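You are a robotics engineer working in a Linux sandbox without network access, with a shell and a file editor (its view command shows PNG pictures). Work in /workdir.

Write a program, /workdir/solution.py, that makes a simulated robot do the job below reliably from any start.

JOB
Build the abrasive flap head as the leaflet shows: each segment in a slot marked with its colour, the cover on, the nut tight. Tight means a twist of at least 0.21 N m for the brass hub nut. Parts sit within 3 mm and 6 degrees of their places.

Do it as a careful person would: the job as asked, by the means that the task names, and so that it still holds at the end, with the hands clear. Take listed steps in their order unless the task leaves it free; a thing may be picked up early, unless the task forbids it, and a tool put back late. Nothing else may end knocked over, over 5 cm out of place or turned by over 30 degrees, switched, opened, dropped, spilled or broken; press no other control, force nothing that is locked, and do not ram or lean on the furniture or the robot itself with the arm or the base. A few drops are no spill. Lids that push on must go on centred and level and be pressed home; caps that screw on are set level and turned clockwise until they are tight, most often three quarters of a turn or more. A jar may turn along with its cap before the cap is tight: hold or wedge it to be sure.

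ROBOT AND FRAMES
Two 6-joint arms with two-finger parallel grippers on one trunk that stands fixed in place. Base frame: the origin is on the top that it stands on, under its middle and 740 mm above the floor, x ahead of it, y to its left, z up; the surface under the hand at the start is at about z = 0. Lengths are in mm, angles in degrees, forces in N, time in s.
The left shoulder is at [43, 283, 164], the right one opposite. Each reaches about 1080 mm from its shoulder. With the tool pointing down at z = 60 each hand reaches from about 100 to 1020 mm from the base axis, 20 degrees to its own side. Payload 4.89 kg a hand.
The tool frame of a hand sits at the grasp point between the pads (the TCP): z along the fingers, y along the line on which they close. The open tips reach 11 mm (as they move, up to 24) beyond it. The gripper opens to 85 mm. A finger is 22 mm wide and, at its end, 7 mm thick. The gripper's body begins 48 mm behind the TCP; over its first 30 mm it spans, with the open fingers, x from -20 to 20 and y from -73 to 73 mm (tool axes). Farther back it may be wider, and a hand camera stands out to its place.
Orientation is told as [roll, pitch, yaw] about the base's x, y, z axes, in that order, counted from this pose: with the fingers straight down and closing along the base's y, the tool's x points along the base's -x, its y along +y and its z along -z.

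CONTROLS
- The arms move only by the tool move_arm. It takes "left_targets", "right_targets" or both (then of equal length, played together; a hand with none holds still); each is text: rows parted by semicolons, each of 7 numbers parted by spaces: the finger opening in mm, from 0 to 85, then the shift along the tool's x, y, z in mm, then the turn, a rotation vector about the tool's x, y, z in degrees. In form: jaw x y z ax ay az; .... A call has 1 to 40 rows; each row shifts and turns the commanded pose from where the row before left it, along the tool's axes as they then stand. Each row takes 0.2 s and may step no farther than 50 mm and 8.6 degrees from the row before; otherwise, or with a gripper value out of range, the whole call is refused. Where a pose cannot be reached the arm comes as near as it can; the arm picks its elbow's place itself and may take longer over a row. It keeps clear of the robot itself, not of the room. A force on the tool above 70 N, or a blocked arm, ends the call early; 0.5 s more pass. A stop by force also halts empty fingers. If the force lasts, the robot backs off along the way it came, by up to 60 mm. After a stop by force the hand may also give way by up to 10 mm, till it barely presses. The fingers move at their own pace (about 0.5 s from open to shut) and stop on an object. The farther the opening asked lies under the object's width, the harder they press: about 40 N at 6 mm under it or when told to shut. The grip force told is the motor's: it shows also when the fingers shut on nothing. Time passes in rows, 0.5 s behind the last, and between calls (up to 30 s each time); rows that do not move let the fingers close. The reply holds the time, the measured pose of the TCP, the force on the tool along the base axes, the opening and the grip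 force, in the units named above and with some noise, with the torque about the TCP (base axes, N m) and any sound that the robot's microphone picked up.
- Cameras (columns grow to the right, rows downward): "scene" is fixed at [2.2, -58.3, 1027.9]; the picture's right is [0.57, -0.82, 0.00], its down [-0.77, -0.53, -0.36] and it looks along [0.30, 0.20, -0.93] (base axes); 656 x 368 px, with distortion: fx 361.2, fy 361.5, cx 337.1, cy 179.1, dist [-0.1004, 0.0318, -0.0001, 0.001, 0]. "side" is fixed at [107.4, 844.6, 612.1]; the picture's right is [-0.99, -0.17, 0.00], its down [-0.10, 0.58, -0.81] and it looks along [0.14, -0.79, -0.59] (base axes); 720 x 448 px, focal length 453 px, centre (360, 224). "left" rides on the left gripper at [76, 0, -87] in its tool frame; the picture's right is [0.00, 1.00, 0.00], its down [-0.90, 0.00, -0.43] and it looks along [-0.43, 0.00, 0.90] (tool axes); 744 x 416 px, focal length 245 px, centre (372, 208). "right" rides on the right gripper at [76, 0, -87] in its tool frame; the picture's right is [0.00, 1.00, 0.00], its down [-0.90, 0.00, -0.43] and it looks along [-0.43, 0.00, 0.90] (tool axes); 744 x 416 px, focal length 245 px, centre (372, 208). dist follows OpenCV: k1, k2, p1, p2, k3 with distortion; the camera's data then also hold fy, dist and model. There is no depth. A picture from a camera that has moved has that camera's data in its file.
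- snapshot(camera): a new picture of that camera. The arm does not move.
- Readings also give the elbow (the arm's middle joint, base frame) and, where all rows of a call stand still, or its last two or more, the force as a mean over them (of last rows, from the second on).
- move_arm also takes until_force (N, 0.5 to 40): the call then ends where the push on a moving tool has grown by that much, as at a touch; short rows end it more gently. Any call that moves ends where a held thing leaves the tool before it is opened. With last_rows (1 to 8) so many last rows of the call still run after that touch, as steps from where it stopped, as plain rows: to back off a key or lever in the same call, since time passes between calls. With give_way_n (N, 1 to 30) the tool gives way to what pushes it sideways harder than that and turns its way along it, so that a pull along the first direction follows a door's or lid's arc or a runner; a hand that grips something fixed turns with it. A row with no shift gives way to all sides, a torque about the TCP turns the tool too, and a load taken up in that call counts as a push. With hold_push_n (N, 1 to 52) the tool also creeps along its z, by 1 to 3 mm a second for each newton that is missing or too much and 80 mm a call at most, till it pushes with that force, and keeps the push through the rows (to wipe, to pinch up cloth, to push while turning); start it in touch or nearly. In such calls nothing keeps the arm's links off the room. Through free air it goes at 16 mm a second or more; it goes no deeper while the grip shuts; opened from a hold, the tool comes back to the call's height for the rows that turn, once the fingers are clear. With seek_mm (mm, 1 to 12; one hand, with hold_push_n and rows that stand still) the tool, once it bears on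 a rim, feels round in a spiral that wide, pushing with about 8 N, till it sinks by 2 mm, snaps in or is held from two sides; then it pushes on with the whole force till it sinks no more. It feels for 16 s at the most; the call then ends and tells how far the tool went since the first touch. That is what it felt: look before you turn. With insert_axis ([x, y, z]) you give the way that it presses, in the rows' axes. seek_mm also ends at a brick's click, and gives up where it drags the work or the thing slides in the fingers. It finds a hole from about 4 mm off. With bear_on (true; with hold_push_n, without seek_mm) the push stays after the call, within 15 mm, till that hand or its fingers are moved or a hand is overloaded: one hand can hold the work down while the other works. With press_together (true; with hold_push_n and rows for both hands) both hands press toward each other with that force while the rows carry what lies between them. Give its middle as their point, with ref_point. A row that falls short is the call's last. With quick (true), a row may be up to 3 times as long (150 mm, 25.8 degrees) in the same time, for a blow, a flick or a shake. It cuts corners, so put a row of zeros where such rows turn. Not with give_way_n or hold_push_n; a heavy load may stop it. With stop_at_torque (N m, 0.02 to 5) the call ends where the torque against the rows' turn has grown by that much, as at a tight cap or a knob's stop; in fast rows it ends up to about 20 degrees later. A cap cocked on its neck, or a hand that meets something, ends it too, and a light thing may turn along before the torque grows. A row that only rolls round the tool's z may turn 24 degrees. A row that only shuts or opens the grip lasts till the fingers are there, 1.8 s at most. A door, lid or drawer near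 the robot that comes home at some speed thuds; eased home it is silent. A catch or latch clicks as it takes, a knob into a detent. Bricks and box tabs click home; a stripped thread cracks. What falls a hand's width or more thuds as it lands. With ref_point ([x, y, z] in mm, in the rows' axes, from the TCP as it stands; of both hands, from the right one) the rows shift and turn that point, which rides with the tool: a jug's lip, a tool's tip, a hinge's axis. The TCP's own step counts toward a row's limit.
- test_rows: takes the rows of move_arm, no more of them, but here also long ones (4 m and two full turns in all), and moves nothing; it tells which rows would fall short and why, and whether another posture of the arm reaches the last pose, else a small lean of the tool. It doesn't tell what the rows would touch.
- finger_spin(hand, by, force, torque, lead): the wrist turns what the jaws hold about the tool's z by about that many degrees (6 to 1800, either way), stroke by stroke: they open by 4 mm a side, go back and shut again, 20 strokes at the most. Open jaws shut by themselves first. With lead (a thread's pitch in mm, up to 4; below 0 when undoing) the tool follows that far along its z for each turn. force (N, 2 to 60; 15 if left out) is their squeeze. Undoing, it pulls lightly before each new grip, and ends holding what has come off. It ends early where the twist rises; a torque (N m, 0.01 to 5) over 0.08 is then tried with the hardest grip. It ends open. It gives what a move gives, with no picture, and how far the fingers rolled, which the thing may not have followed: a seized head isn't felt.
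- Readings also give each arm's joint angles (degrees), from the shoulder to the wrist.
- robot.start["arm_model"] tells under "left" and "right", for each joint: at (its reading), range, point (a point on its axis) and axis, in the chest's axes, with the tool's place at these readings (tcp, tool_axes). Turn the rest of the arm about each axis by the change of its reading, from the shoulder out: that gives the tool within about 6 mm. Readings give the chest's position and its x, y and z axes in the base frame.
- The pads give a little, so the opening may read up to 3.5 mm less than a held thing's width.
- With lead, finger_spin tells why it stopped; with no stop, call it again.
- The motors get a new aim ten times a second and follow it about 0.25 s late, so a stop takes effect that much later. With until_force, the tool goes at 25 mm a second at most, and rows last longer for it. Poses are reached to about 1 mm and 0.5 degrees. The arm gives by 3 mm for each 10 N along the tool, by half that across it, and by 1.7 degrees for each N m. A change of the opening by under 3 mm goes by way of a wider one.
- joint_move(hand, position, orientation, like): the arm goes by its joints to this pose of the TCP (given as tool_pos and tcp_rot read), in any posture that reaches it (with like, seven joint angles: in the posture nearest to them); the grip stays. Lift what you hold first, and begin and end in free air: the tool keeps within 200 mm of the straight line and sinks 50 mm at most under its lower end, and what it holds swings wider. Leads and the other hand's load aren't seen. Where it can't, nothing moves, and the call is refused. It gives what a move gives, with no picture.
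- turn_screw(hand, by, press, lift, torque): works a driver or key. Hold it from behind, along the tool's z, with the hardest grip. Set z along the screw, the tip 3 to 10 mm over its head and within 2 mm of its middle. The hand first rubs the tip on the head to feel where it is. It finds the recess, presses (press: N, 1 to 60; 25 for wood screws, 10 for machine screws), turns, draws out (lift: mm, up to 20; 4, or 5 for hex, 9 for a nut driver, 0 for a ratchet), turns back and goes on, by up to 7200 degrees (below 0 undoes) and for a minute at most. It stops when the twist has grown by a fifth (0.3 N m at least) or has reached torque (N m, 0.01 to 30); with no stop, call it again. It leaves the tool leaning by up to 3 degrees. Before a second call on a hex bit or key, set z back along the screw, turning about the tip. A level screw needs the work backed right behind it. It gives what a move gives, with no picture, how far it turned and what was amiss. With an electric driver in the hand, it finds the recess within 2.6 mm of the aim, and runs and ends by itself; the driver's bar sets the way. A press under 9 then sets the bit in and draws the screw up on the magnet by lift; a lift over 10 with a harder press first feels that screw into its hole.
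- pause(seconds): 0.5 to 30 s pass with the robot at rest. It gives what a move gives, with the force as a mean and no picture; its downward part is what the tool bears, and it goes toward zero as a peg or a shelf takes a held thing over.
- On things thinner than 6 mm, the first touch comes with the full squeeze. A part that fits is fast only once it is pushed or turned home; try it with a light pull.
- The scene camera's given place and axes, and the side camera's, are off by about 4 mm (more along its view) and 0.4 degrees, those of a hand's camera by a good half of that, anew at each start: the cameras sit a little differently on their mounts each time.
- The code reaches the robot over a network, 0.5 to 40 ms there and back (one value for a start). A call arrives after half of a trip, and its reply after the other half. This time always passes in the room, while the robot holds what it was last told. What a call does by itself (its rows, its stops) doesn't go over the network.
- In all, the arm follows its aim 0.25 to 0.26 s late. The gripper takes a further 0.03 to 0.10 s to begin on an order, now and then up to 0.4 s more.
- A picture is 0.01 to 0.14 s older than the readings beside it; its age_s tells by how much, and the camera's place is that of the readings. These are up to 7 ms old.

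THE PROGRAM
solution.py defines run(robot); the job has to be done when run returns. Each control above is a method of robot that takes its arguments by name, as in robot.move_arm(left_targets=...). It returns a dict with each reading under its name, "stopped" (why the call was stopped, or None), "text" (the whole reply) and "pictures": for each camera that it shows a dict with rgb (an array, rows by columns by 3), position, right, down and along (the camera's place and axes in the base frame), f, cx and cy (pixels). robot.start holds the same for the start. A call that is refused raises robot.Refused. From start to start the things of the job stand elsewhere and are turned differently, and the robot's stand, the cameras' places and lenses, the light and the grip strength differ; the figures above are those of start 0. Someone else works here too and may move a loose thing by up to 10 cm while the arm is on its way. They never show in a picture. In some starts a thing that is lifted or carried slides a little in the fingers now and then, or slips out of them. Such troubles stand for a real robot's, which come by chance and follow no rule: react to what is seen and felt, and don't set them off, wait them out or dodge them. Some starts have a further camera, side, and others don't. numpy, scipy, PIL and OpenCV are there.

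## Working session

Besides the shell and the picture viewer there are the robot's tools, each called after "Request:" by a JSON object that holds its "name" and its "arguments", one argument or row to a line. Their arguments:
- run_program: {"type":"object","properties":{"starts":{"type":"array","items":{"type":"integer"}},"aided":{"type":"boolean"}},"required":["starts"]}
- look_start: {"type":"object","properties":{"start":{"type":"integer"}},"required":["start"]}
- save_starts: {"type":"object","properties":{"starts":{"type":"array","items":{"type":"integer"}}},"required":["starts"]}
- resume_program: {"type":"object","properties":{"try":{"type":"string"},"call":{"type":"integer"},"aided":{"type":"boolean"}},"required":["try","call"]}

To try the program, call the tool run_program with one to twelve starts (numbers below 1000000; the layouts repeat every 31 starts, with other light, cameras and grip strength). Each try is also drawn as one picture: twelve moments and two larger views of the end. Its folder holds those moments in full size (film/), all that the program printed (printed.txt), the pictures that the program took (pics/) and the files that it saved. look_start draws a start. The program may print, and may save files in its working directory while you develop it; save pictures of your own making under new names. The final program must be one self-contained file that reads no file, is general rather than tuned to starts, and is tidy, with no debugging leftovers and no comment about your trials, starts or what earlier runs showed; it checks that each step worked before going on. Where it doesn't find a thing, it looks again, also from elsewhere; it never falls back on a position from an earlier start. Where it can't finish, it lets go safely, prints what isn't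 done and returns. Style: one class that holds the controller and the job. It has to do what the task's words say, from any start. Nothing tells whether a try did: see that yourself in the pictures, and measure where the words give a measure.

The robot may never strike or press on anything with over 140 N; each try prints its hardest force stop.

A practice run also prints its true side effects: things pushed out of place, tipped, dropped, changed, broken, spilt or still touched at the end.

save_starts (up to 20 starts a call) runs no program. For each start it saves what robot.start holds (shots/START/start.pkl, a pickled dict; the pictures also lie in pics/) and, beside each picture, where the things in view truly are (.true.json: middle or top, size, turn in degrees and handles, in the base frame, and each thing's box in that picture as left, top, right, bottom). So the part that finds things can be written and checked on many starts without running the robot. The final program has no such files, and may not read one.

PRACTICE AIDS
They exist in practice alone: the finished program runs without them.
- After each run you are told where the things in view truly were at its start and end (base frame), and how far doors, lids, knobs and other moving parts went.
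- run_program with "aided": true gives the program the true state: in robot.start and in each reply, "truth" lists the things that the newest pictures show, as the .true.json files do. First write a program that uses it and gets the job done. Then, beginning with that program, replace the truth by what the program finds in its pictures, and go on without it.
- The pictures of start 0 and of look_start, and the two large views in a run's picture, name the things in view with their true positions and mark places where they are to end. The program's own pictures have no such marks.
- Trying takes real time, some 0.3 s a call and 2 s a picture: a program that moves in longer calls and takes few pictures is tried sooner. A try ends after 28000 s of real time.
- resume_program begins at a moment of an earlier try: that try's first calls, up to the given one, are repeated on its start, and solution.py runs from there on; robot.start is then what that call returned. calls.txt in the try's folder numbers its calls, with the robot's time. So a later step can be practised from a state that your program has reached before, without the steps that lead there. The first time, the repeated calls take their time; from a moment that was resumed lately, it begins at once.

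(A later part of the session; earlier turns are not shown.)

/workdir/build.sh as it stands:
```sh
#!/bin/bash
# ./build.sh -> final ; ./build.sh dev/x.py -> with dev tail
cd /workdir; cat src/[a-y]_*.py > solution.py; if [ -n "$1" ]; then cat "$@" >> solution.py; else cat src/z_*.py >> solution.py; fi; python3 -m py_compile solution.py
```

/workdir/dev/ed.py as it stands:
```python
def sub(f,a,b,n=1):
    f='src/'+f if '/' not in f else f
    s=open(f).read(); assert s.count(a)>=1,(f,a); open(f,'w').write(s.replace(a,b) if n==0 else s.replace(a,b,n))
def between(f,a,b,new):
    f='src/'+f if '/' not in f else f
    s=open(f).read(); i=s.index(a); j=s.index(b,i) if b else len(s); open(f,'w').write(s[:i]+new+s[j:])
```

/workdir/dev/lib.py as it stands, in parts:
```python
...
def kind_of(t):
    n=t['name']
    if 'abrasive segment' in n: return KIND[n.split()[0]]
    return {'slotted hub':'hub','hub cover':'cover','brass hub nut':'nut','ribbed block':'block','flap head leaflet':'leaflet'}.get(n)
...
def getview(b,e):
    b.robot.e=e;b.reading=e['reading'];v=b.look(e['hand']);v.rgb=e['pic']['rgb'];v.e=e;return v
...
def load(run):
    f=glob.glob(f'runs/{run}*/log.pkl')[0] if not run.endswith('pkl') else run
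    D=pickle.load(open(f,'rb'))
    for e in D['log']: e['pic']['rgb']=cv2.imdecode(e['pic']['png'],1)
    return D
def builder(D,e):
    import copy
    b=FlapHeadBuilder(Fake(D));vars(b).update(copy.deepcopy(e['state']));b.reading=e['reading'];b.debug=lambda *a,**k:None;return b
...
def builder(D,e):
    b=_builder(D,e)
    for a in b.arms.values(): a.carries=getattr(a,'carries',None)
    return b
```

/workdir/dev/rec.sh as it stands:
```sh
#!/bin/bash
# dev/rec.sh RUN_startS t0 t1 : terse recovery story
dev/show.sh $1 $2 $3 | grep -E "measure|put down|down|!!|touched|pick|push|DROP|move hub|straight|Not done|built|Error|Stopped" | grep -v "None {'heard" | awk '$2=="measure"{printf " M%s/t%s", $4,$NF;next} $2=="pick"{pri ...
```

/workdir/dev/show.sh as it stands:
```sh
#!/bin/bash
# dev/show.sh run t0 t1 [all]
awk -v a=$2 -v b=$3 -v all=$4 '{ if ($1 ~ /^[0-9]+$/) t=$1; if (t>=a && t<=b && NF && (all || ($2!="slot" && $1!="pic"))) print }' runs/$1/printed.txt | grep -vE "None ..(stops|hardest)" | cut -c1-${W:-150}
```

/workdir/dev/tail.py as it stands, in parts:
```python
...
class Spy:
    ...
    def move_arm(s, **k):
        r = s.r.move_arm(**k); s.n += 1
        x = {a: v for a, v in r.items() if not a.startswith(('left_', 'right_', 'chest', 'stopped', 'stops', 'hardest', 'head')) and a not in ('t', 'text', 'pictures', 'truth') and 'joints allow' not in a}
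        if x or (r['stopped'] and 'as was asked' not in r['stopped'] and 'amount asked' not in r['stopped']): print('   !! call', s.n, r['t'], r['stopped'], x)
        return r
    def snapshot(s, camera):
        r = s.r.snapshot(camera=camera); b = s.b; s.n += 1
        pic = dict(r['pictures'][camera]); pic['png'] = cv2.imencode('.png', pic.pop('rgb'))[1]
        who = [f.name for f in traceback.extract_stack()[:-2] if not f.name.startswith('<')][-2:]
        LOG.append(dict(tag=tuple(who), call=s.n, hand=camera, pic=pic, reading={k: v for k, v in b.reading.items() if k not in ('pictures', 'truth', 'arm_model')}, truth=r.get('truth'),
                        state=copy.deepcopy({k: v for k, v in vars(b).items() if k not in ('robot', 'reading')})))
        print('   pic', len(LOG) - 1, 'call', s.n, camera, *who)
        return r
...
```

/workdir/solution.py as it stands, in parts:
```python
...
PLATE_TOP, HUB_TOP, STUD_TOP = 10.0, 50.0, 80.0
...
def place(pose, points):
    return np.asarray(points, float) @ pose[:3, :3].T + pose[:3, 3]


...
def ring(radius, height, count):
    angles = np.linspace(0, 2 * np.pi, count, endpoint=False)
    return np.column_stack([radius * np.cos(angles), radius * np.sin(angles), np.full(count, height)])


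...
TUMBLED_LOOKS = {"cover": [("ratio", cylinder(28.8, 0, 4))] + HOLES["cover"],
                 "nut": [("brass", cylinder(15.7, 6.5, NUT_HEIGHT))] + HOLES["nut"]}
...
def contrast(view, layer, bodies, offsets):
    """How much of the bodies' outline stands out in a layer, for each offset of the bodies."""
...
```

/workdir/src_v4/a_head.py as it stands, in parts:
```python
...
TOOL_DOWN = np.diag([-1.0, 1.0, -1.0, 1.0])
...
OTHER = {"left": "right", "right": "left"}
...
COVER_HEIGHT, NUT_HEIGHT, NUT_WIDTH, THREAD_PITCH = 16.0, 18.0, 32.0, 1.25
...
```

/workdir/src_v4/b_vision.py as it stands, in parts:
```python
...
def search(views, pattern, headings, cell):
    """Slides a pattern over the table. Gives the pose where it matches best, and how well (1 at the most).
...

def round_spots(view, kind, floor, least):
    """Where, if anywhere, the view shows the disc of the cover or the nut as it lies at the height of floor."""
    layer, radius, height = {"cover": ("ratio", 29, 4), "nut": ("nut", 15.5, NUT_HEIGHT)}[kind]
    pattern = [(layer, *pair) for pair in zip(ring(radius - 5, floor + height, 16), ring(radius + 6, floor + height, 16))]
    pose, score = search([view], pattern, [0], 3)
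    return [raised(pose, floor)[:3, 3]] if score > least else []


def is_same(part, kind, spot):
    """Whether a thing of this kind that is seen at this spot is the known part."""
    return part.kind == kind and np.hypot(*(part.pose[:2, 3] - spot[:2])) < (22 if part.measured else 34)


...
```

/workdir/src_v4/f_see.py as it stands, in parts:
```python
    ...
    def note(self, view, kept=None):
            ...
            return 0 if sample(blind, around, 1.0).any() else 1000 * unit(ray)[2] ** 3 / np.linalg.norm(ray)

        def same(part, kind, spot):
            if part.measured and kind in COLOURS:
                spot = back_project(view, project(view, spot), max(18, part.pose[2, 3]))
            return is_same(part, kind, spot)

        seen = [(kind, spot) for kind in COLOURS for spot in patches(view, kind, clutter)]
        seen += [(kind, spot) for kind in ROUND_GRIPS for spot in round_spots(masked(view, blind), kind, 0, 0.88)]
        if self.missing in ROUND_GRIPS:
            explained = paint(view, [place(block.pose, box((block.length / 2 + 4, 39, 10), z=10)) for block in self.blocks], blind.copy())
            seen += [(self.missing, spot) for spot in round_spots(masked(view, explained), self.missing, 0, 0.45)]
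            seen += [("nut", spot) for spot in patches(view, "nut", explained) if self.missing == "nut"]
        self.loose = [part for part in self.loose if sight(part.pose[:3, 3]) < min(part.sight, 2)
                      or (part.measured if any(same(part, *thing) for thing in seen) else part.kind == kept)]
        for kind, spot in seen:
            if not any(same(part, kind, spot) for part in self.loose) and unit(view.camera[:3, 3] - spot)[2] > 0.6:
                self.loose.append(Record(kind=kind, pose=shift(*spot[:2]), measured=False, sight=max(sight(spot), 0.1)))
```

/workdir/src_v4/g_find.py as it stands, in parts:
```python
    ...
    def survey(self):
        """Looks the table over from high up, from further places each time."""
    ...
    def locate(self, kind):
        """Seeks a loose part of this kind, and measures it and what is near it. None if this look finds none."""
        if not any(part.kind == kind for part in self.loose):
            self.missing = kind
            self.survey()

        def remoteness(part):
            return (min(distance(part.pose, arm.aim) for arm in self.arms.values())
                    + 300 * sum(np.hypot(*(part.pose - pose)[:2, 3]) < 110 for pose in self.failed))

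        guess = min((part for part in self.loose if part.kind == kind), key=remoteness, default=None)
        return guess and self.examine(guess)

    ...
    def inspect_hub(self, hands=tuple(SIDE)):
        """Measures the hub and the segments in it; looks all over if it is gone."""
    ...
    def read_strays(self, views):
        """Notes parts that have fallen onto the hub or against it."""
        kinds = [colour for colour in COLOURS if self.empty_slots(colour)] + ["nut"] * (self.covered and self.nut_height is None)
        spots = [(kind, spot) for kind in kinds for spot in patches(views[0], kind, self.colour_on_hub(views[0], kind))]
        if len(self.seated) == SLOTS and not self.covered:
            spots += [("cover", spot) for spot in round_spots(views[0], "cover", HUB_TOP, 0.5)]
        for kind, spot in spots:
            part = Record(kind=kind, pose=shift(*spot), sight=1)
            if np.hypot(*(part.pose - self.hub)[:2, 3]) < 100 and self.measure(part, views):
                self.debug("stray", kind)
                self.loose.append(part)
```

Request:
{"name": "run_program", "arguments": {
  "starts": [41,27,29,45,47,50],
  "aided": true
}}

```text
start 41: the program ran to its end; ended at 1334 s after 841 calls; force stops 0; side effects: none; picture: runs/034_start41/film.png
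truly, at the start (base frame, mm): slotted hub middle [240.0, -42.0, 40.0], turned 90.0 degrees; coarse abrasive segment middle [354.0, 26.0, 20.0], turned -141.0 degrees; medium abrasive segment middle [147.0, -130.0, 20.0], turned -159.0 degrees; fine abrasive segment middle [154.0, 252.0, 20.0], turned 115.0 degrees; coarse abrasive segment middle [132.0, -75.0, 20.0], turned 53.0 degrees; medium abrasive segment middle [156.0, 127.0, 20.0], turned 76.0 degrees; fine abrasive segment middle [320.0, -218.0, 20.0], turned 132.0 degrees; coarse abrasive segment middle [323.0, 198.0, 20.0], turned -12.0 degrees; medium abrasive segment middle [317.0, -354.0, 20.0], turned 94.0 degrees; fine abrasive segment middle [260.0, -184.0, 20.0], turned -14.0 degrees; hub cover middle [390.0, -387.0, 8.0], turned 3.0 degrees; brass hub nut middle [404.0, -225.0, 9.0], turned 134.0 degrees; flap head leaflet middle [587.0, -200.0, 133.0], turned -89.0 degrees; ribbed block middle [254.0, 142.0, 10.0], turned -96.0 degrees
truly, at the end (base frame, mm): slotted hub middle [239.0, -43.0, 40.0], turned 71.0 degrees; coarse abrasive segment middle [280.0, -57.0, 30.0], turned -18.0 degrees; medium abrasive segment middle [231.0, -86.0, 30.0], turned -100.0 degrees; fine abrasive segment middle [261.0, -5.0, 30.0], turned 60.0 degrees; coarse abrasive segment middle [206.0, -71.0, 30.0], turned -139.0 degrees; medium abrasive segment middle [205.0, -15.0, 30.0], turned 140.0 degrees; fine abrasive segment middle [261.0, -80.0, 30.0], turned -59.0 degrees; coarse abrasive segment middle [231.0, 0.0, 30.0], turned 100.0 degrees; medium abrasive segment middle [280.0, -28.0, 30.0], turned 19.0 degrees; fine abrasive segment middle [195.0, -43.0, 30.0], turned 180.0 degrees; hub cover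 middle [239.0, -43.0, 58.0], turned -107.0 degrees; brass hub nut middle [239.0, -43.0, 75.0], turned 76.0 degrees

start 27: the program ran to its end; ended at 1665 s after 993 calls; force stops 0; side effects: none; picture: runs/034_start27/film.png
truly, at the start (base frame, mm): slotted hub middle [303.0, -107.0, 40.0], turned -74.0 degrees; coarse abrasive segment middle [225.0, 482.0, 20.0], turned -96.0 degrees; medium abrasive segment middle [305.0, 376.0, 20.0], turned -87.0 degrees; fine abrasive segment middle [95.0, 191.0, 20.0], turned -123.0 degrees; coarse abrasive segment middle [256.0, -261.0, 20.0], turned -12.0 degrees; medium abrasive segment middle [332.0, 298.0, 20.0], turned -19.0 degrees; fine abrasive segment middle [95.0, -168.0, 20.0], turned 147.0 degrees; coarse abrasive segment middle [249.0, 278.0, 20.0], turned 87.0 degrees; medium abrasive segment middle [197.0, -285.0, 20.0], turned -122.0 degrees; fine abrasive segment middle [98.0, 35.0, 20.0], turned 101.0 degrees; hub cover middle [295.0, 102.0, 8.0], turned -6.0 degrees; brass hub nut middle [179.0, 1.0, 9.0], turned -62.0 degrees; flap head leaflet middle [539.0, 58.0, 133.0], turned -95.0 degrees
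truly, at the end (base frame, mm): slotted hub middle [302.0, -107.0, 40.0], turned -90.0 degrees; coarse abrasive segment middle [323.0, -69.0, 30.0], turned 63.0 degrees; medium abrasive segment middle [269.0, -136.0, 30.0], turned -140.0 degrees; fine abrasive segment middle [344.0, -91.0, 30.0], turned 22.0 degrees; coarse abrasive segment middle [325.0, -144.0, 30.0], turned -59.0 degrees; medium abrasive segment middle [295.0, -64.0, 30.0], turned 100.0 degrees; fine abrasive segment middle [296.0, -150.0, 30.0], turned -98.0 degrees; coarse abrasive segment middle [258.0, -107.0, 30.0], turned -178.0 degrees; medium abrasive segment middle [344.0, -121.0, 30.0], turned -18.0 degrees; fine abrasive segment middle [268.0, -80.0, 30.0], turned 144.0 degrees; hub cover middle [302.0, -107.0, 58.0], turned -57.0 degrees; brass hub nut middle [302.0, -107.0, 75.0], turned -137.0 degrees

start 29: the program ran to its end; ended at 1892 s after 1142 calls; force stops 0; side effects: none; picture: runs/034_start29/film.png
truly, at the start (base frame, mm): slotted hub middle [262.0, 61.0, 40.0], turned -78.0 degrees; coarse abrasive segment middle [430.0, 184.0, 20.0], turned 90.0 degrees; medium abrasive segment middle [162.0, 287.0, 20.0], turned 30.0 degrees; fine abrasive segment middle [247.0, 424.0, 20.0], turned -129.0 degrees; coarse abrasive segment middle [392.0, -264.0, 20.0], turned 130.0 degrees; medium abrasive segment middle [318.0, 290.0, 20.0], turned -25.0 degrees; fine abrasive segment middle [161.0, 95.0, 20.0], turned 72.0 degrees; coarse abrasive segment middle [378.0, -28.0, 20.0], turned -13.0 degrees; medium abrasive segment middle [153.0, -67.0, 20.0], turned 128.0 degrees; fine abrasive segment middle [242.0, -379.0, 20.0], turned 123.0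 degrees; hub cover middle [97.0, -248.0, 8.0], turned -38.0 degrees; brass hub nut middle [330.0, 236.0, 9.0], turned 104.0 degrees; flap head leaflet middle [579.0, -59.0, 133.0], turned -88.0 degrees
truly, at the end (base frame, mm): slotted hub middle [256.0, 62.0, 40.0], turned -78.0 degrees; coarse abrasive segment middle [270.0, 104.0, 30.0], turned 72.0 degrees; medium abrasive segment middle [228.0, 27.0, 30.0], turned -131.0 degrees; fine abrasive segment middle [256.0, 19.0, 30.0], turned -92.0 degrees; coarse abrasive segment middle [286.0, 30.0, 30.0], turned -48.0 degrees; medium abrasive segment middle [239.0, 103.0, 30.0], turned 113.0 degrees; fine abrasive segment middle [218.0, 83.0, 30.0], turned 152.0 degrees; coarse abrasive segment middle [213.0, 53.0, 30.0], turned -168.0 degrees; medium abrasive segment middle [300.0, 56.0, 30.0], turned -8.0 degrees; fine abrasive segment middle [294.0, 86.0, 30.0], turned 33.0 degrees; hub cover middle [256.0, 62.0, 58.0], turned -54.0 degrees; brass hub nut middle [256.0, 62.0, 75.0], turned 144.0 degrees

start 45: the program ran to its end; ended at 999 s after 657 calls; force stops 0; side effects: none; picture: runs/034_start45/film.png
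truly, at the start (base frame, mm): slotted hub middle [319.0, -28.0, 40.0], turned 42.0 degrees; coarse abrasive segment middle [305.0, 284.0, 20.0], turned 162.0 degrees; medium abrasive segment middle [144.0, 250.0, 20.0], turned -40.0 degrees; fine abrasive segment middle [391.0, 130.0, 20.0], turned 32.0 degrees; coarse abrasive segment middle [176.0, -9.0, 20.0], turned -117.0 degrees; medium abrasive segment middle [168.0, 178.0, 20.0], turned -94.0 degrees; fine abrasive segment middle [160.0, -306.0, 20.0], turned 60.0 degrees; coarse abrasive segment middle [188.0, 88.0, 20.0], turned 105.0 degrees; medium abrasive segment middle [159.0, -153.0, 20.0], turned -19.0 degrees; fine abrasive segment middle [170.0, -244.0, 25.0], turned 13.0 degrees; hub cover middle [354.0, -335.0, 8.0], turned 152.0 degrees; brass hub nut middle [322.0, 111.0, 9.0], turned -93.0 degrees; flap head leaflet middle [559.0, 106.0, 133.0], turned -93.0 degrees
truly, at the end (base frame, mm): slotted hub middle [319.0, -28.0, 40.0], turned 42.0 degrees; coarse abrasive segment middle [349.0, -60.0, 30.0], turned -47.0 degrees; medium abrasive segment middle [363.0, -34.0, 30.0], turned -8.0 degrees; fine abrasive segment middle [279.0, -8.0, 30.0], turned 152.0 degrees; coarse abrasive segment middle [333.0, 14.0, 30.0], turned 72.0 degrees; medium abrasive segment middle [302.0, 13.0, 30.0], turned 112.0 degrees; fine abrasive segment middle [357.0, -5.0, 30.0], turned 32.0 degrees; coarse abrasive segment middle [275.0, -38.0, 30.0], turned -168.0 degrees; medium abrasive segment middle [293.0, -63.0, 30.0], turned -127.0 degrees; fine abrasive segment middle [322.0, -73.0, 30.0], turned -85.0 degrees; hub cover middle [351.0, -49.0, 58.0], turned -154.0 degrees; brass hub nut middle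 [322.0, 111.0, 9.0], turned -93.0 degrees

start 47: the program ran to its end; ended at 1304 s after 884 calls; force stops 0; side effects: none; picture: runs/034_start47/film.png
truly, at the start (base frame, mm): slotted hub middle [330.0, 67.0, 40.0], turned -172.0 degrees; coarse abrasive segment middle [183.0, 350.0, 20.0], turned 30.0 degrees; medium abrasive segment middle [366.0, -74.0, 20.0], turned -34.0 degrees; fine abrasive segment middle [119.0, 130.0, 20.0], turned 80.0 degrees; coarse abrasive segment middle [108.0, -158.0, 20.0], turned 167.0 degrees; medium abrasive segment middle [319.0, 210.0, 20.0], turned 56.0 degrees; fine abrasive segment middle [230.0, -19.0, 20.0], turned 92.0 degrees; coarse abrasive segment middle [126.0, 4.0, 20.0], turned 17.0 degrees; medium abrasive segment middle [254.0, -195.0, 20.0], turned -164.0 degrees; fine abrasive segment middle [306.0, -156.0, 20.0], turned -11.0 degrees; hub cover middle [301.0, -300.0, 8.0], turned 94.0 degrees; brass hub nut middle [249.0, -101.0, 9.0], turned -124.0 degrees; flap head leaflet middle [548.0, -32.0, 133.0], turned -84.0 degrees
truly, at the end (base frame, mm): slotted hub middle [330.0, 66.0, 40.0], turned -173.0 degrees; coarse abrasive segment middle [296.0, 39.0, 30.0], turned -143.0 degrees; medium abrasive segment middle [322.0, 22.0, 30.0], turned -99.0 degrees; fine abrasive segment middle [287.0, 68.0, 30.0], turned 177.0 degrees; coarse abrasive segment middle [324.0, 110.0, 30.0], turned 97.0 degrees; medium abrasive segment middle [373.0, 79.0, 30.0], turned 17.0 degrees; fine abrasive segment middle [354.0, 103.0, 30.0], turned 57.0 degrees; coarse abrasive segment middle [370.0, 49.0, 30.0], turned -22.0 degrees; medium abrasive segment middle [298.0, 96.0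, 30.0], turned 137.0 degrees; fine abrasive segment middle [351.0, 28.0, 30.0], turned -63.0 degrees; hub cover middle [330.0, 67.0, 58.0], turned 66.0 degrees; brass hub nut middle [49.0, 28.0, 15.0], turned 173.0 degrees
truly, parts that move: sample box inner wall turns from 90 (shut) to 0 (open) degrees: 0 at the start, 0 to 0 on the way, 0 at the end; sample box wall top turns from 90 (shut) to 0 (open) degrees: -0 at the start, -0 to -0 on the way, -0 at the end; sample box left front ear turns from 90 (shut) to 0 (open) degrees: -0 at the start, -0 to -0 on the way, -0 at the end

start 50: the program ran to its end; ended at 1562 s after 965 calls; force stops 0; side effects: flap nut was dropped, not set down; picture: runs/034_start50/film.png
truly, at the start (base frame, mm): slotted hub middle [240.0, -74.0, 40.0], turned 90.0 degrees; coarse abrasive segment middle [339.0, 276.0, 20.0], turned -15.0 degrees; medium abrasive segment middle [160.0, 340.0, 20.0], turned 75.0 degrees; fine abrasive segment middle [135.0, 76.0, 20.0], turned -45.0 degrees; coarse abrasive segment middle [396.0, -92.0, 20.0], turned -65.0 degrees; medium abrasive segment middle [324.0, 334.0, 20.0], turned -55.0 degrees; fine abrasive segment middle [397.0, 21.0, 20.0], turned 79.0 degrees; coarse abrasive segment middle [376.0, 164.0, 20.0], turned 171.0 degrees; medium abrasive segment middle [190.0, -163.0, 20.0], turned 27.0 degrees; fine abrasive segment middle [282.0, -227.0, 20.0], turned 73.0 degrees; hub cover middle [352.0, -215.0, 8.0], turned 58.0 degrees; brass hub nut middle [343.0, 4.0, 9.0], turned 130.0 degrees; flap head leaflet middle [573.0, -83.0, 133.0], turned -90.0 degrees; ribbed block middle [230.0, -270.0, 10.0], turned -90.0 degrees
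truly, at the end (base frame, mm): slotted hub middle [241.0, -74.0, 40.0], turned 68.0 degrees; coarse abrasive segment middle [235.0, -31.0, 30.0], turned 97.0 degrees; medium abrasive segment middle [283.0, -61.0, 30.0], turned 17.0 degrees; fine abrasive segment middle [265.0, -37.0, 30.0], turned 55.0 degrees; coarse abrasive segment middle [281.0, -91.0, 30.0], turned -23.0 degrees; medium abrasive segment middle [209.0, -44.0, 30.0], turned 137.0 degrees; fine abrasive segment middle [261.0, -114.0, 30.0], turned -64.0 degrees; coarse abrasive segment middle [206.0, -101.0, 30.0], turned -142.0 degrees; medium abrasive segment middle [232.0, -118.0, 30.0], turned -101.0 degrees; fine abrasive segment middle [196.0, -72.0, 30.0], turned 177.0 degrees; hub cover middle [241.0, -74.0, 58.0], turned -42.0 degrees; brass hub nut middle [241.0, -74.0, 75.0], turned -179.0 degrees
```

```bash
cd /workdir; for s in 41 27 29 45 47 50; do echo "== $s"; t=$(grep -m1 DROP runs/034_start$s/printed.txt | cut -d' ' -f1); dev/rec.sh 034_start$s $t 9999 | cut -c1-700; done
```

```text
== 41

692 DROP cover {(348.0,-319.0,8.0,0)} M0.61/t40 M1.19/t0 | 723 pick s0 T0.85]
738 DROP cover {(285.0,-56.0,57.0,2)} M1.01/t3 M1.00/t2 | 775 pick s2 M1.19/t0 | 815 pick s0
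832 DROP nut {(303.0,-151.0,9.0,0)} M1.19/t0 | 860 pick s0
879 DROP nut {(294.0,-144.0,9.0,0)} M1.05/t0 | 914 pick s0
930 DROP nut {(311.0,-132.0,16.0,90)} straighten M0.99/t90 | 1013 pick s0 put t60 M1.16/t0 | 1052 pick s0 straighten T0.72] 1119 stroke {'hold_push_n': 5, 'stop_at_torque': 0.13} 296.00 False [-1.07, -0.28, -2.12] [2.4, -4.1, 3.4] [-0 1135 stroke {'hold_push_n': 5, 'stop_at_torque': 0.13} 295.70 False [1.33, 1.12, -2.29] [0.4, 3.8, 2.9] [0.15, 1151 stroke {'hold_push_n': 5, 'stop_at_torque': 0.13} 296.10 False [1.03, -0.08, -1.57] [2.5, -0.5, 3.6] [-0. 1167 stroke {'hold_push_n': 5, 'stop_at_torque': 0.13} 296.60 False [-1.67, -0.08, -2.04] [-5.4, -4.6, 6.5] [- 1183 stroke {'hold_push_n': 5, 'stop_at_torque': 0.13} 295.90 False [2.13, 1.22, -2.51] [1.9, 0.5, 9.7] [0.03, 1199 stroke {'hold_pu
== 27

536 DROP cover {(341.0,-41.0,28.0,61)} M0.56/t112 straighten M0.45/t144 T-29.26] M0.44/t144 straighten M0.43/t144 T0.95] M0.45/t144 straighten M0.65/t10 M0.47/t144 M1.14/t0 | 670 pick s0 T0.95]
686 DROP cover {(340.0,16.0,8.0,180)} M0.43/t144 straighten M0.45/t144 M0.45/t144 straighten M0.59/t12 T0.73] M0.42/t144 straighten M0.48/t144 M0.53/t64 straighten M0.46/t144 M0.62/t149 M1.19/t180 | 864 pick s60 put t75 M1.19/t0 | 936 pick s15 M1.18/t0 | 981 pick s0
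999 DROP nut {(170.0,-72.0,16.0,151)} M1.29/t151 | 1048 pick s31 put t75 M0.86/t90 | 1106 pick s30 put t0 M1.19/t0 | 1153 pick s0
1170 DROP nut {(272.0,103.0,9.0,180)} M1.16/t180 | 1204 pick s60 put t75 M0.91/t90 | 1303 pick s0 T0.82] put t60 M1.08/t0 | 1344 pick s0
1371 DROP nut {(294.0,-230.0,9.0,0)} M1.17/t0 | 1403 pick s0 straighten T1.24] 1464 stroke {'hold_push_n': 5, 'stop_at_torque': 0.13} 296.60 False [0.78, 0.52, -1.04] [-0.1, 1.9, 3.9] [0.01 1480 stroke {'hold_push_n': 5, 'stop_at_torque': 0.13} 296.00 False [0.28, -0.08, -0.61] [-1.6, -3.7, 3.7] [-0 1496 stroke {'hold_push_n': 5, 'stop_at_torque': 0.13} 296.30 False [-0.12, 0.32, -1.68] [-4.2, -0.4, 7.2] [-0 1512 stroke {'hold_push_n': 5, 'stop_at_torque': 0.13} 296.30 False [-0.72, 0.12, -0.05] [0.1, -0.4, 3.9] [0.0 1528 stroke {'hold_push_n': 5, 'stop_at_torque': 0.13} 296.20 False [2.08, 0.02, -0.82] [1.3, 1.3, 5.0] [-0.05 1544 stroke {'hold_push_n': 5, 'stop_at_torque': 0.13} 295.70 Fals
== 29

955 DROP cover {(140.0,-166.0,8.0,0)} M0.62/t38 M1.19/t0 | 985 pick s15
1000 DROP cover {(200.0,-80.0,8.0,0)} M0.51/t144 M1.19/t0 | 1037 pick s0 T1.05] M1.19/t0 | 1082 pick s0 T0.86]
1100 DROP nut {(281.0,249.0,9.0,180)} M1.15/t180 | 1133 pick s15 put t180 M1.18/t180 | 1170 pick s60 put t75 M0.86/t90 | 1244 pick s0 put t60 M1.19/t0 | 1287 pick s0 T1.06]
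1304 DROP nut {(475.0,-188.0,16.0,90)} straighten straighten M0.85/t41 M1.17/t41 M1.02/t90 | 1445 pick s45 put t75 M0.86/t90 | 1501 pick s45 put t0 M1.18/t0 | 1573 pick s0
1589 DROP nut {(288.0,143.0,9.0,0)} M1.02/t0 straighten M0.92/t0 M1.01/t0 M1.13/t0 | 1642 pick s0 straighten 1697 stroke {'hold_push_n': 5, 'stop_at_torque': 0.13} 296.10 False [-0.14, 0.03, -1.09] [-2.0, -2.2, 4.5] [0. 1712 stroke {'hold_push_n': 5, 'stop_at_torque': 0.13} 295.90 False [-0.54, -0.27, -0.66] [-1.7, -2.6, 6.5] [0 1728 stroke {'hold_push_n': 5, 'stop_at_torque': 0.13} 295.80 False [-0.24, 0.83, -0.83] [-2.9, 0.3, 4.6] [0.2 1745 stroke {'hold_push_n': 5, 'stop_at_torque': 0.13} 296.20 False [0.06, 1.43, -0.9] [-2.6, 1.9, 4.7] [-0.06 1761 stroke {'hold_push_n': 5, 'stop_at_torque': 0.13} 296.10 False [0.26, -0.27, -1.58] [2.3, -3.5, 5.3] [0.0 1777 stroke {'hold_push_n': 5, 'stop
== 45

543 DROP cover {(351.0,-49.0,58.0,2)} M0.58/t81 M1.19/t0 M1.19/t0 M0.28/t144 M0.29/t144 M0.27/t144 M1.07/t0 M0.32/t144 M0.33/t144 M0.27/t144 M0.26/t144 M0.37/t144 M1.19/t0 M0.34/t144 M0.28/t144 M1.19/t0 M0.36/t144 M1.19/t0 M1.09/t0 M0.46/t37 M1.15/t0 Not done: put the cover on, put the nut on, run the nut down, tighten the nut
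== 47

517 DROP cover {(315.0,-236.0,8.0,0)} M0.55/t38 M1.19/t0 | 548 pick s0
563 DROP cover {(318.0,-201.0,8.0,0)} M0.42/t144 M1.19/t0 | 601 pick s0 M1.19/t0 | 642 pick s0
660 DROP nut {(240.0,40.0,9.0,0)} M1.19/t0 | 689 pick s0
705 DROP nut {(51.0,26.0,16.0,93)} straighten M0.40/t90    !! call 564 826.5 None {'left hand out of reach, approached as far as the arm can': "row 4 (row 4: the arm     !! call 565 827.3 None {'left hand out of reach, approached as far as the arm can': "row 1 (row 1: the arm     !! call 566 828.1 None {'left hand out of reach, approached as far as the arm can': "row 1 (row 1: the arm  M0.40/t90 M0.46/t90    !! call 649 963.2 None {'right hand out of reach, approached as far as the arm can': "row 16 (row 16: the a M0.43/t90 M0.39/t41 M0.44/t90 M0.46/t90 M0.47/t90 M0.48/t90 M0.45/t90 M0.43/t90 M0.39/t41    !! call 836 1253.6 None {'left hand out of reach, approached as far as the arm can': "r
== 50

519 DROP cover {(298.0,-178.0,8.0,0)} M0.49/t144 M1.19/t0 | 550 pick s0 T0.75]
565 DROP cover {(294.0,-156.0,8.0,0)} M0.48/t144 M1.17/t0 | 602 pick s0 M1.19/t0 | 640 pick s0 M1.18/t0 | 656 pick s0
676 DROP nut {(237.0,6.0,9.0,180)} M1.17/t180 M1.19/t180 | 706 pick s0 put t180 M1.09/t180 | 746 pick s60 T0.65] put t75 M0.82/t90 | 881 pick s30 put t0 M1.18/t0 | 928 pick s0
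945 DROP nut {(442.0,288.0,16.0,90)} straighten T0.76] straighten M0.91/t90 | 1042 pick s0 put t60 M1.19/t0 | 1108 pick s0 T0.96]
1126 DROP nut {(216.0,55.0,9.0,180)} M1.19/t180 | 1159 pick s45 put t75 M0.90/t90 | 1236 pick s45 put t0 M1.08/t0 | 1306 pick s0 straighten 1360 stroke {'hold_push_n': 5, 'stop_at_torque': 0.13} 296.40 False [-0.52, 0.09, -1.22] [-1.2, -2.1, 6.8] [-0 1376 stroke {'hold_push_n': 5, 'stop_at_torque': 0.13} 295.70 False [1.88, 0.99, -0.49] [3.4, 4.3, 3.7] [-0.03 1392 stroke {'hold_push_n': 5, 'stop_at_torque': 0.13} 295.80 False [-2.02, 0.49, -1.96] [-7.5, 0.1, 3.7] [-0. 1408 stroke {'hold_push_n': 5, 'stop_at_torque': 0.13} 296.00 False [-0.52, -0.01, 0.36] [-1.7, 2.9, 6.4] [0.0 1424 stroke {'hold_push_n': 5, 'stop_at_torque': 0.13} 296.30 False [-0.02, 0.29, -1.71] [-1.3, 2.7, 2.3] [0.0 1440 
```

```bash
cd /workdir && sed -i 's/|push|DROP/| push |DROP/' dev/rec.sh; grep -h "DROP nut" runs/034_start50/printed.txt; grep -h "DROP" runs/03[14]_*/printed.txt | awk '{print $6+0}' | sort -n | tail -4; export OMP_NUM_THREADS=1; cat > /tmp/a.py <<'EOF'
exec(open('dev/lib.py').read())
from solution import *
for f in sorted(glob.glob('runs/03[14]*/log.pkl')+glob.glob('runs/027*/log.pkl')):
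    D=pickle.load(open(f,'rb'));L=D['log'];i=0;o=[]
    while i<len(L)-1:
        if not (L[i]['tag']==L[i+1]['tag']==('inspect_hub','views_of')): i+=1;continue
        b=builder(D,L[i]);t=[t for t in L[i]['truth'] or [] if kind_of(t)=='cover'];i+=2
        r=np.hypot(*(t[0]['centre']-b.hub[:3,3])[:2]) if t else 999
        if len(b.seated)<9 or b.covered or r<5: continue
        for e in L[i-2:i]: e['pic']['rgb']=cv2.imdecode(e['pic']['png'],1)
        vs=[getview(b,e) for e in L[i-2:i]]
        around = place(b.hub, np.vstack([ring(radius, HUB_TOP, 90) for radius in range(34, 70, 3)]))
        sc=sum(contrast(v,'ratio',[TUMBLED_LOOKS['cover'][0][1]],around) for v in vs)
        o.append('%.2f'%sc.max()+('(z%d t%d e%.0f)'%(t[0]['centre'][2],t[0]['tilt'],np.hypot(*(around[sc.argmax()]-t[0]['centre'])[:2])) if r<100 else ''))
    print(f[5:-8],*o)
EOF
./build.sh dev/tail.py; python3 /tmp/a.py
```

```text
676 DROP nut [271.6, -18.0, 157.9] {(237.0, 6.0, 9.0, 180)}
945 DROP nut [268.0, -26.8, 159.5] {(442.0, 288.0, 16.0, 90)}
1126 DROP nut [282.1, 2.0, 150.1] {(216.0, 55.0, 9.0, 180)}
159.5
159.5
160
164
027_start13 0.59 1.59(z58 t2 e2) 0.55(z29 t66 e64) 1.70(z57 t2 e0)
027_start14 0.57 0.65 0.64 0.62
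027_start15 0.53 1.68(z57 t2 e2)
027_start8 0.59 1.80(z57 t2 e1) 1.84(z57 t2 e1) 1.59(z57 t2 e2)
031_start27 0.64 0.51(z8 t180 e103) 0.54(z8 t180 e100) 0.69(z8 t180 e123) 1.71(z57 t2 e2)
031_start29 0.50 0.57 0.54 0.54
031_start36 0.56 0.56 1.52(z58 t2 e2)
031_start40 0.59 0.55 1.43(z56 t4 e2)
031_start41 0.59 0.48 0.56
031_start56 0.64 0.50 1.42(z58 t2 e2)
034_start27 0.58 0.49(z28 t61 e22) 0.48(z28 t61 e66) 0.69(z28 t58 e22) 0.62(z28 t58 e22) 0.62(z8 t0 e42) 0.68(z8 t0 e42) 0.57(z8 t0 e42) 0.58 0.68 0.58 0.55 0.46 0.49 0.75 0.49 0.45
034_start29 0.52 0.49 0.54
034_start41 0.61 0.54 1.44(z57 t2 e1)
034_start45 0.54 1.56(z58 t2 e2)
034_start47 0.49 0.59 0.57
034_start50 0.61 0.50 0.54(z8 t0 e138)
```

```bash
cd /workdir && python3 - <<'EOF'
exec(open('dev/ed.py').read())
sub('g_find.py','''            spots += [("cover", spot) for spot in round_spots(views[0], "cover", HUB_TOP, 0.5)]
''','''            around = place(self.hub, np.vstack([ring(radius, HUB_TOP, 90) for radius in range(34, 70, 3)]))
            scores = sum(contrast(view, "ratio", [TUMBLED_LOOKS["cover"][0][1]], around) for view in views)
            spots += [("cover", around[scores.argmax()])] * bool(scores.max() > 1.05)
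''')
sub('g_find.py','''            self.missing = kind
            self.survey()
''','''            self.missing = kind
            self.survey()
            self.inspect_hub()
''')
between('b_vision.py','def round_spots','def is_same','''def round_spots(view, kind, least):
    """Where, if anywhere, the view shows the disc of the cover or the nut as it lies on the table."""
    layer, radius, height = {"cover": ("ratio", 29, 4), "nut": ("nut", 15.5, NUT_HEIGHT)}[kind]
    pattern = [(layer, *pair) for pair in zip(ring(radius - 5, height, 16), ring(radius + 6, height, 16))]
    pose, score = search([view], pattern, [0], 3)
    return [pose[:3, 3]] if score > least else []


''')
sub('f_see.py','kind, 0, 0.88','kind, 0.88');sub('f_see.py','self.missing, 0, 0.45','self.missing, 0.45')
EOF
grep " stroke " runs/030_start51/printed.txt | tail -7 | cut -c1-200; grep -n "" runs/030_start51/calls.txt | awk '$2>955 && $2<1010' | cut -d: -f2 | tr '\n' ';'; grep -h " closed " runs/0[23]*/printed.txt | awk '{print int($4)}' | sort -n | uniq -c | tr '\n' ';'
```

```text
925 stroke {'hold_push_n': 5, 'stop_at_torque': 0.13} 296.10 False [-0.67, -0.47, -2.6] [0.3, -0.4, 3.4] [-0.05, -0.03, 0.02] 31.10 [-1.0, -0.4, 0.1]
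934 stroke {'hold_push_n': 5, 'stop_at_torque': 0.13} 70.20 True [0.23, -0.87, -0.77] [-1.1, 2.2, 0.0] [0.16, -0.05, -0.01] 30.90 [0.7, -1.0, -0.2]
982 stroke {'stop_at_torque': 0.38} 17.10 True [0.77, -0.6, -0.7] [0.3, 0.1, 0.9] [0.0, -0.04, -0.13] 31.00 [0.3, 0.0, 1.5]
1001 stroke {'stop_at_torque': 0.38} 59.70 False [0.57, 0.4, -0.9] [3.4, 2.4, -0.2] [0.03, 0.03, 0.18] 31.80 [-2.5, -1.7, 16.5]
1016 stroke {'stop_at_torque': 0.38} 59.90 False [0.57, 0.6, -0.8] [4.0, 2.7, 0.0] [0.0, 0.07, 0.22] 32.00 [-1.9, -1.1, 16.6]
1026 stroke {'stop_at_torque': 0.32} 20.30 True [0.57, 0.7, -0.8] [0.5, -0.4, 0.1] [-0.03, 0.03, -0.02] 31.10 [0.4, 0.4, 1.5]
1041 stroke {'stop_at_torque': 0.28} 20.40 True [-0.03, 1.4, -1.0] [1.0, 1.9, 0.3] [0.01, -0.05, -0.1] 30.90 [0.1, -0.3, 1.1]
560 955.9 s move_arm;561 956.8 s move_arm;562 957.5 s move_arm;563 958.3 s move_arm;564 960.6 s move_arm;565 962.2 s move_arm;566 967.4 s move_arm;567 968.5 s move_arm;568 969.3 s move_arm;569 971.2 s move_arm;570 972.4 s move_arm;571 973.7 s move_arm;572 974.9 s move_arm;573 975.8 s move_arm;574 976.9 s move_arm;575 981.9 s move_arm;576 983.0 s move_arm;577 983.8 s move_arm;578 984.9 s move_arm;579 986.3 s move_arm;580 987.4 s move_arm;581 988.3 s move_arm;582 989.5 s move_arm;583 990.2 s move_arm;584 991.9 s move_arm;585 1000.6 s move_arm;586 1001.7 s move_arm;587 1002.9 s move_arm;588 1004.0 s move_arm;589 1004.7 s move_arm;590 1006.8 s move_arm;     29 20;     16 21;     63 22;     27 23;     26 24;     28 25;     21 26;      6 27;     24 28;     43 29;     21 30;     22 31;     72 32;     13 33;     32 34;     64 35;     16 36;     53 37;     73 38;     62 39;     62 40;     28 41;     24 42;     76 43;     25 44;
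```

```bash
cd /workdir; cat dev/resume_fix.py; cat > dev/exp8_base.py <<'EOF'
import traceback, sys
def setup(robot):
    st = robot.start
    hand = 'left' if abs(st['left_grip_width'] - 31) < 3 else 'right'; other = OTHER[hand]
    X = Record(hand=hand, other=other, r=st)
    def mv(rows, h=hand, **k):
        X.r = robot.move_arm(**{h + '_targets': '; '.join(' '.join('%.3f' % v for v in r) for r in rows)}, **k); return X.r
    def yaw(tag=''):
        for cam in (hand, other, 'scene'):
            t = {t['name']: t for t in robot.snapshot(camera=cam)['truth']}
            if 'brass hub nut' in t and 'slotted hub' in t: break
        n, h = t['brass hub nut']['yaw'], t['slotted hub']['yaw']; r = X.r
        print(tag, 'rel', (h - n) % 360, 'hub', h, 'F', r[hand + '_ft_force'], 'T', r[hand + '_wrist_torque'], 'w', r[hand + '_grip_width'], r[hand + '_gripper_force'], 'j', r[hand + '_joint angles'][-1], 'z', r[hand + '_tool_pos'][2], 'oF', r[other + '_ft_force'][2], (r.get('stopped') or '')[:40])
    def tool(h):
        P = np.eye(4); P[:3, :3] = Rotation.from_euler('xyz', X.r[h + '_tcp_rot'], degrees=True).as_matrix(); return P @ TOOL_DOWN
    def bear():
        for _ in range(5):
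            m = 20 - mv([[0] * 7] * 3, other)[other + '_ft_force'][2]
            if m < 5: return
            mv([[0, *(tool(other)[2, :3] * -m / 18), 0, 0, 0]] * 3, other)
    X.mv, X.yaw, X.bear = mv, yaw, bear
    return X
EOF
cat > dev/exp8.py <<'EOF'
def run(robot):
    X = setup(robot); mv, yaw, bear = X.mv, X.yaw, X.bear
    R = lambda j, a=0, z=0: [j, 0, 0, z, 0, 0, a]
    yaw('start')
    mv([R(0, -3)] * 8); yaw('undone')
    mv([R(46)] * 2); mv([R(0)] * 3); bear()
    for k in range(24):
        mv([R(0, 2.5)])
        T = [mv([R(0)])[X.hand + '_wrist_torque'][2] for _ in range(4)]
        yaw('step %d T %.3f' % (k, np.mean(T)))
    for step, n, q in ((2, 24, False), (8, 6, False), (24, 2, False), (24, 2, False), (24, 2, True)):
        mv([R(46)] * 2); mv([R(46, -24)] * 2); mv([R(0)] * 3); bear()
        mv([R(0, step)] * n, quick=q); yaw('speed %d' % step)
EOF
./build.sh dev/exp8_base.py dev/exp8.py
```

```text
def fix_start(robot):
    import pickle
    if not robot.start.get('pictures') or 'left' not in robot.start['pictures'] or 'right' not in robot.start['pictures']:
        robot.start['pictures']={h:robot.snapshot(camera=h)['pictures'][h] for h in SIDE}
```

Request:
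{"name": "resume_program", "arguments": {
  "try": "030_start51",
  "call": 574,
  "aided": true
}}

```text
start 51: the program ran to its end; ended at 1109 s after 180 calls; force stops 0; side effects: flap pack8 is still touched; flap nut is still touched; picture: runs/035_start51/film.png
truly, at the start (base frame, mm): slotted hub middle [135.0, -1.0, 40.0], turned 81.0 degrees; coarse abrasive segment middle [414.0, 222.0, 20.0], turned -123.0 degrees; medium abrasive segment middle [231.0, -90.0, 20.0], turned -175.0 degrees; fine abrasive segment middle [371.0, 318.0, 20.0], turned 154.0 degrees; coarse abrasive segment middle [390.0, 72.0, 20.0], turned 85.0 degrees; medium abrasive segment middle [250.0, 426.0, 20.0], turned 34.0 degrees; fine abrasive segment middle [239.0, -338.0, 20.0], turned -38.0 degrees; coarse abrasive segment middle [298.0, 313.0, 20.0], turned 14.0 degrees; medium abrasive segment middle [413.0, -110.0, 20.0], turned 124.0 degrees; fine abrasive segment middle [305.0, -265.0, 20.0], turned -53.0 degrees; hub cover middle [399.0, -208.0, 8.0], turned -175.0 degrees; brass hub nut middle [413.0, 154.0, 9.0], turned 65.0 degrees; flap head leaflet middle [579.0, -41.0, 133.0], turned -94.0 degrees
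truly, at the end (base frame, mm): slotted hub middle [169.0, 15.0, 40.0], turned 79.0 degrees; coarse abrasive segment middle [155.0, 56.0, 30.0], turned 110.0 degrees; medium abrasive segment middle [169.0, -29.0, 30.0], turned -90.0 degrees; fine abrasive segment middle [185.0, 56.0, 30.0], turned 69.0 degrees; coarse abrasive segment middle [213.0, 7.0, 30.0], turned -11.0 degrees; medium abrasive segment middle [207.0, 36.0, 30.0], turned 29.0 degrees; fine abrasive segment middle [126.0, 7.0, 30.0], turned -170.0 degrees; coarse abrasive segment middle [141.0, -18.0, 30.0], turned -131.0 degrees; medium abrasive segment middle [132.0, 36.0, 30.0], turned 150.0 degrees; fine abrasive segment middle [197.0, -18.0, 29.0], turned -50.0 degrees; hub cover middle [169.0, 14.0, 58.0], turned -84.0 degrees; brass hub nut middle [169.0, 15.0, 75.0], turned 94.0 degrees; ribbed block middle [230.0, -220.0, 10.0], turned -90.0 degrees; ribbed block middle [230.0, 260.0, 10.0], turned -90.0 degrees; flap head leaflet middle [579.0, -41.0, 133.0], turned -94.0 degrees
.6 
step 6 T 0.033 rel 320.0 hub 81.0 F [0.8, -0.7, 0.2] T [0.02, 0.07, 0.01] w 31.2 20.6 j 44.7 z 91.9 oF 16.3 
step 7 T 0.052 rel 322.0 hub 81.0 F [-0.4, -1.8, 0.7] T [0.0, 0.0, 0.04] w 31.2 20.5 j 42.2 z 91.9 oF 16.4 
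step 8 T 0.050 rel 324.0 hub 81.0 F [0.7, -0.5, -0.6] T [0.04, -0.06, 0.04] w 31.2 20.8 j 39.8 z 91.9 oF 16.3 
step 9 T 0.050 rel 327.0 hub 81.0 F [0.3, -0.2, 0.1] T [0.01, -0.01, 0.03] w 31.2 20.2 j 37.3 z 91.9 oF 15.7 
step 10 T 0.062 rel 329.0 hub 81.0 F [-0.6, -1.0, -0.1] T [-0.01, 0.01, 0.06] w 30.8 20.6 j 34.9 z 91.9 oF 17.0 
step 11 T 0.110 rel 332.0 hub 81.0 F [0.0, 0.7, -0.3] T [-0.01, -0.03, 0.1] w 30.8 19.9 j 32.1 z 91.8 oF 16.6 
step 12 T 0.103 rel 333.0 hub 81.0 F [0.6, 0.0, 0.4] T [0.0, -0.04, 0.14] w 30.8 20.1 j 30.0 z 91.8 oF 16.8 
step 13 T 0.075 rel 335.0 hub 81.0 F [1.6, -3.4, -0.3] T [-0.02, -0.02, 0.04] w 30.8 20.9 j 27.6 z 91.7 oF 16.0 
step 14 T 0.115 rel 338.0 hub 81.0 F [0.0, -0.5, 0.2] T [-0.02, -0.02, 0.07] w 30.8 20.2 j 24.7 z 91.6 oF 16.9 
step 15 T 0.130 rel 339.0 hub 81.0 F [1.4, -4.1, 0.2] T [0.07, -0.08, 0.06] w 30.8 19.7 j 22.6 z 91.5 oF 16.9 
step 16 T 0.145 rel 341.0 hub 81.0 F [-0.3, 0.4, 1.3] T [-0.05, -0.03, 0.11] w 31.2 20.2 j 20.1 z 91.4 oF 18.0 
step 17 T 0.155 rel 340.0 hub 80.0 F [2.2, 1.2, 0.0] T [0.02, -0.13, 0.13] w 31.2 20.9 j 17.5 z 91.3 oF 17.3 
step 18 T 0.147 rel 341.0 hub 80.0 F [-0.1, 0.2, 0.5] T [-0.04, 0.05, 0.12] w 31.6 21.0 j 14.9 z 91.0 oF 16.2 
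step 19 T 0.147 rel 342.0 hub 80.0 F [1.2, 0.3, -4.6] T [-0.02, 0.04, 0.12] w 31.6 21.0 j 12.2 z 91.1 oF 16.0 
step 20 T 0.150 rel 342.0 hub 80.0 F [0.6, 1.5, -3.5] T [-0.02, 0.04, 0.15] w 31.6 20.3 j 9.8 z 91.3 oF 16.5 
step 21 T 0.158 rel 342.0 hub 80.0 F [0.1, 2.9, -1.9] T [-0.05, 0.03, 0.13] w 32.2 20.7 j 7.4 z 91.3 oF 16.0 
step 22 T 0.133 rel 342.0 hub 80.0 F [0.3, 3.4, -2.2] T [-0.02, 0.04, 0.12] w 32.2 20.6 j 4.6 z 91.3 oF 16.5 
step 23 T 0.145 rel 342.0 hub 80.0 F [1.3, 4.1, -1.4] T [0.02, 0.01, 0.11] w 32.2 20.4 j 2.2 z 91.2 oF 16.8 
speed 2 rel 343.0 hub 80.0 F [0.0, 1.2, 0.3] T [0.0, 0.02, 0.17] w 31.7 20.6 j 2.4 z 91.0 oF 16.8 
speed 8 rel 343.0 hub 80.0 F [3.1, 2.7, -0.5] T [0.03, -0.04, 0.15] w 32.1 20.5 j 2.3 z 91.2 oF 16.6 
speed 24 rel 344.0 hub 80.0 F [3.6, 3.4, 0.1] T [0.06, -0.06, 0.16] w 32.0 20.2 j 2.0 z 91.2 oF 16.9 
speed 24 rel 344.0 hub 79.0 F [3.4, 4.7, 1.1] T [0.05, 0.0, 0.19] w 31.9 20.6 j 2.2 z 90.9 oF 16.6 
speed 24 rel 345.0 hub 79.0 F [4.6, 5.0, -0.9] T [0.08, -0.03, 0.03] w 32.0 20.4 j 2.1 z 91.4 oF 16.4
```

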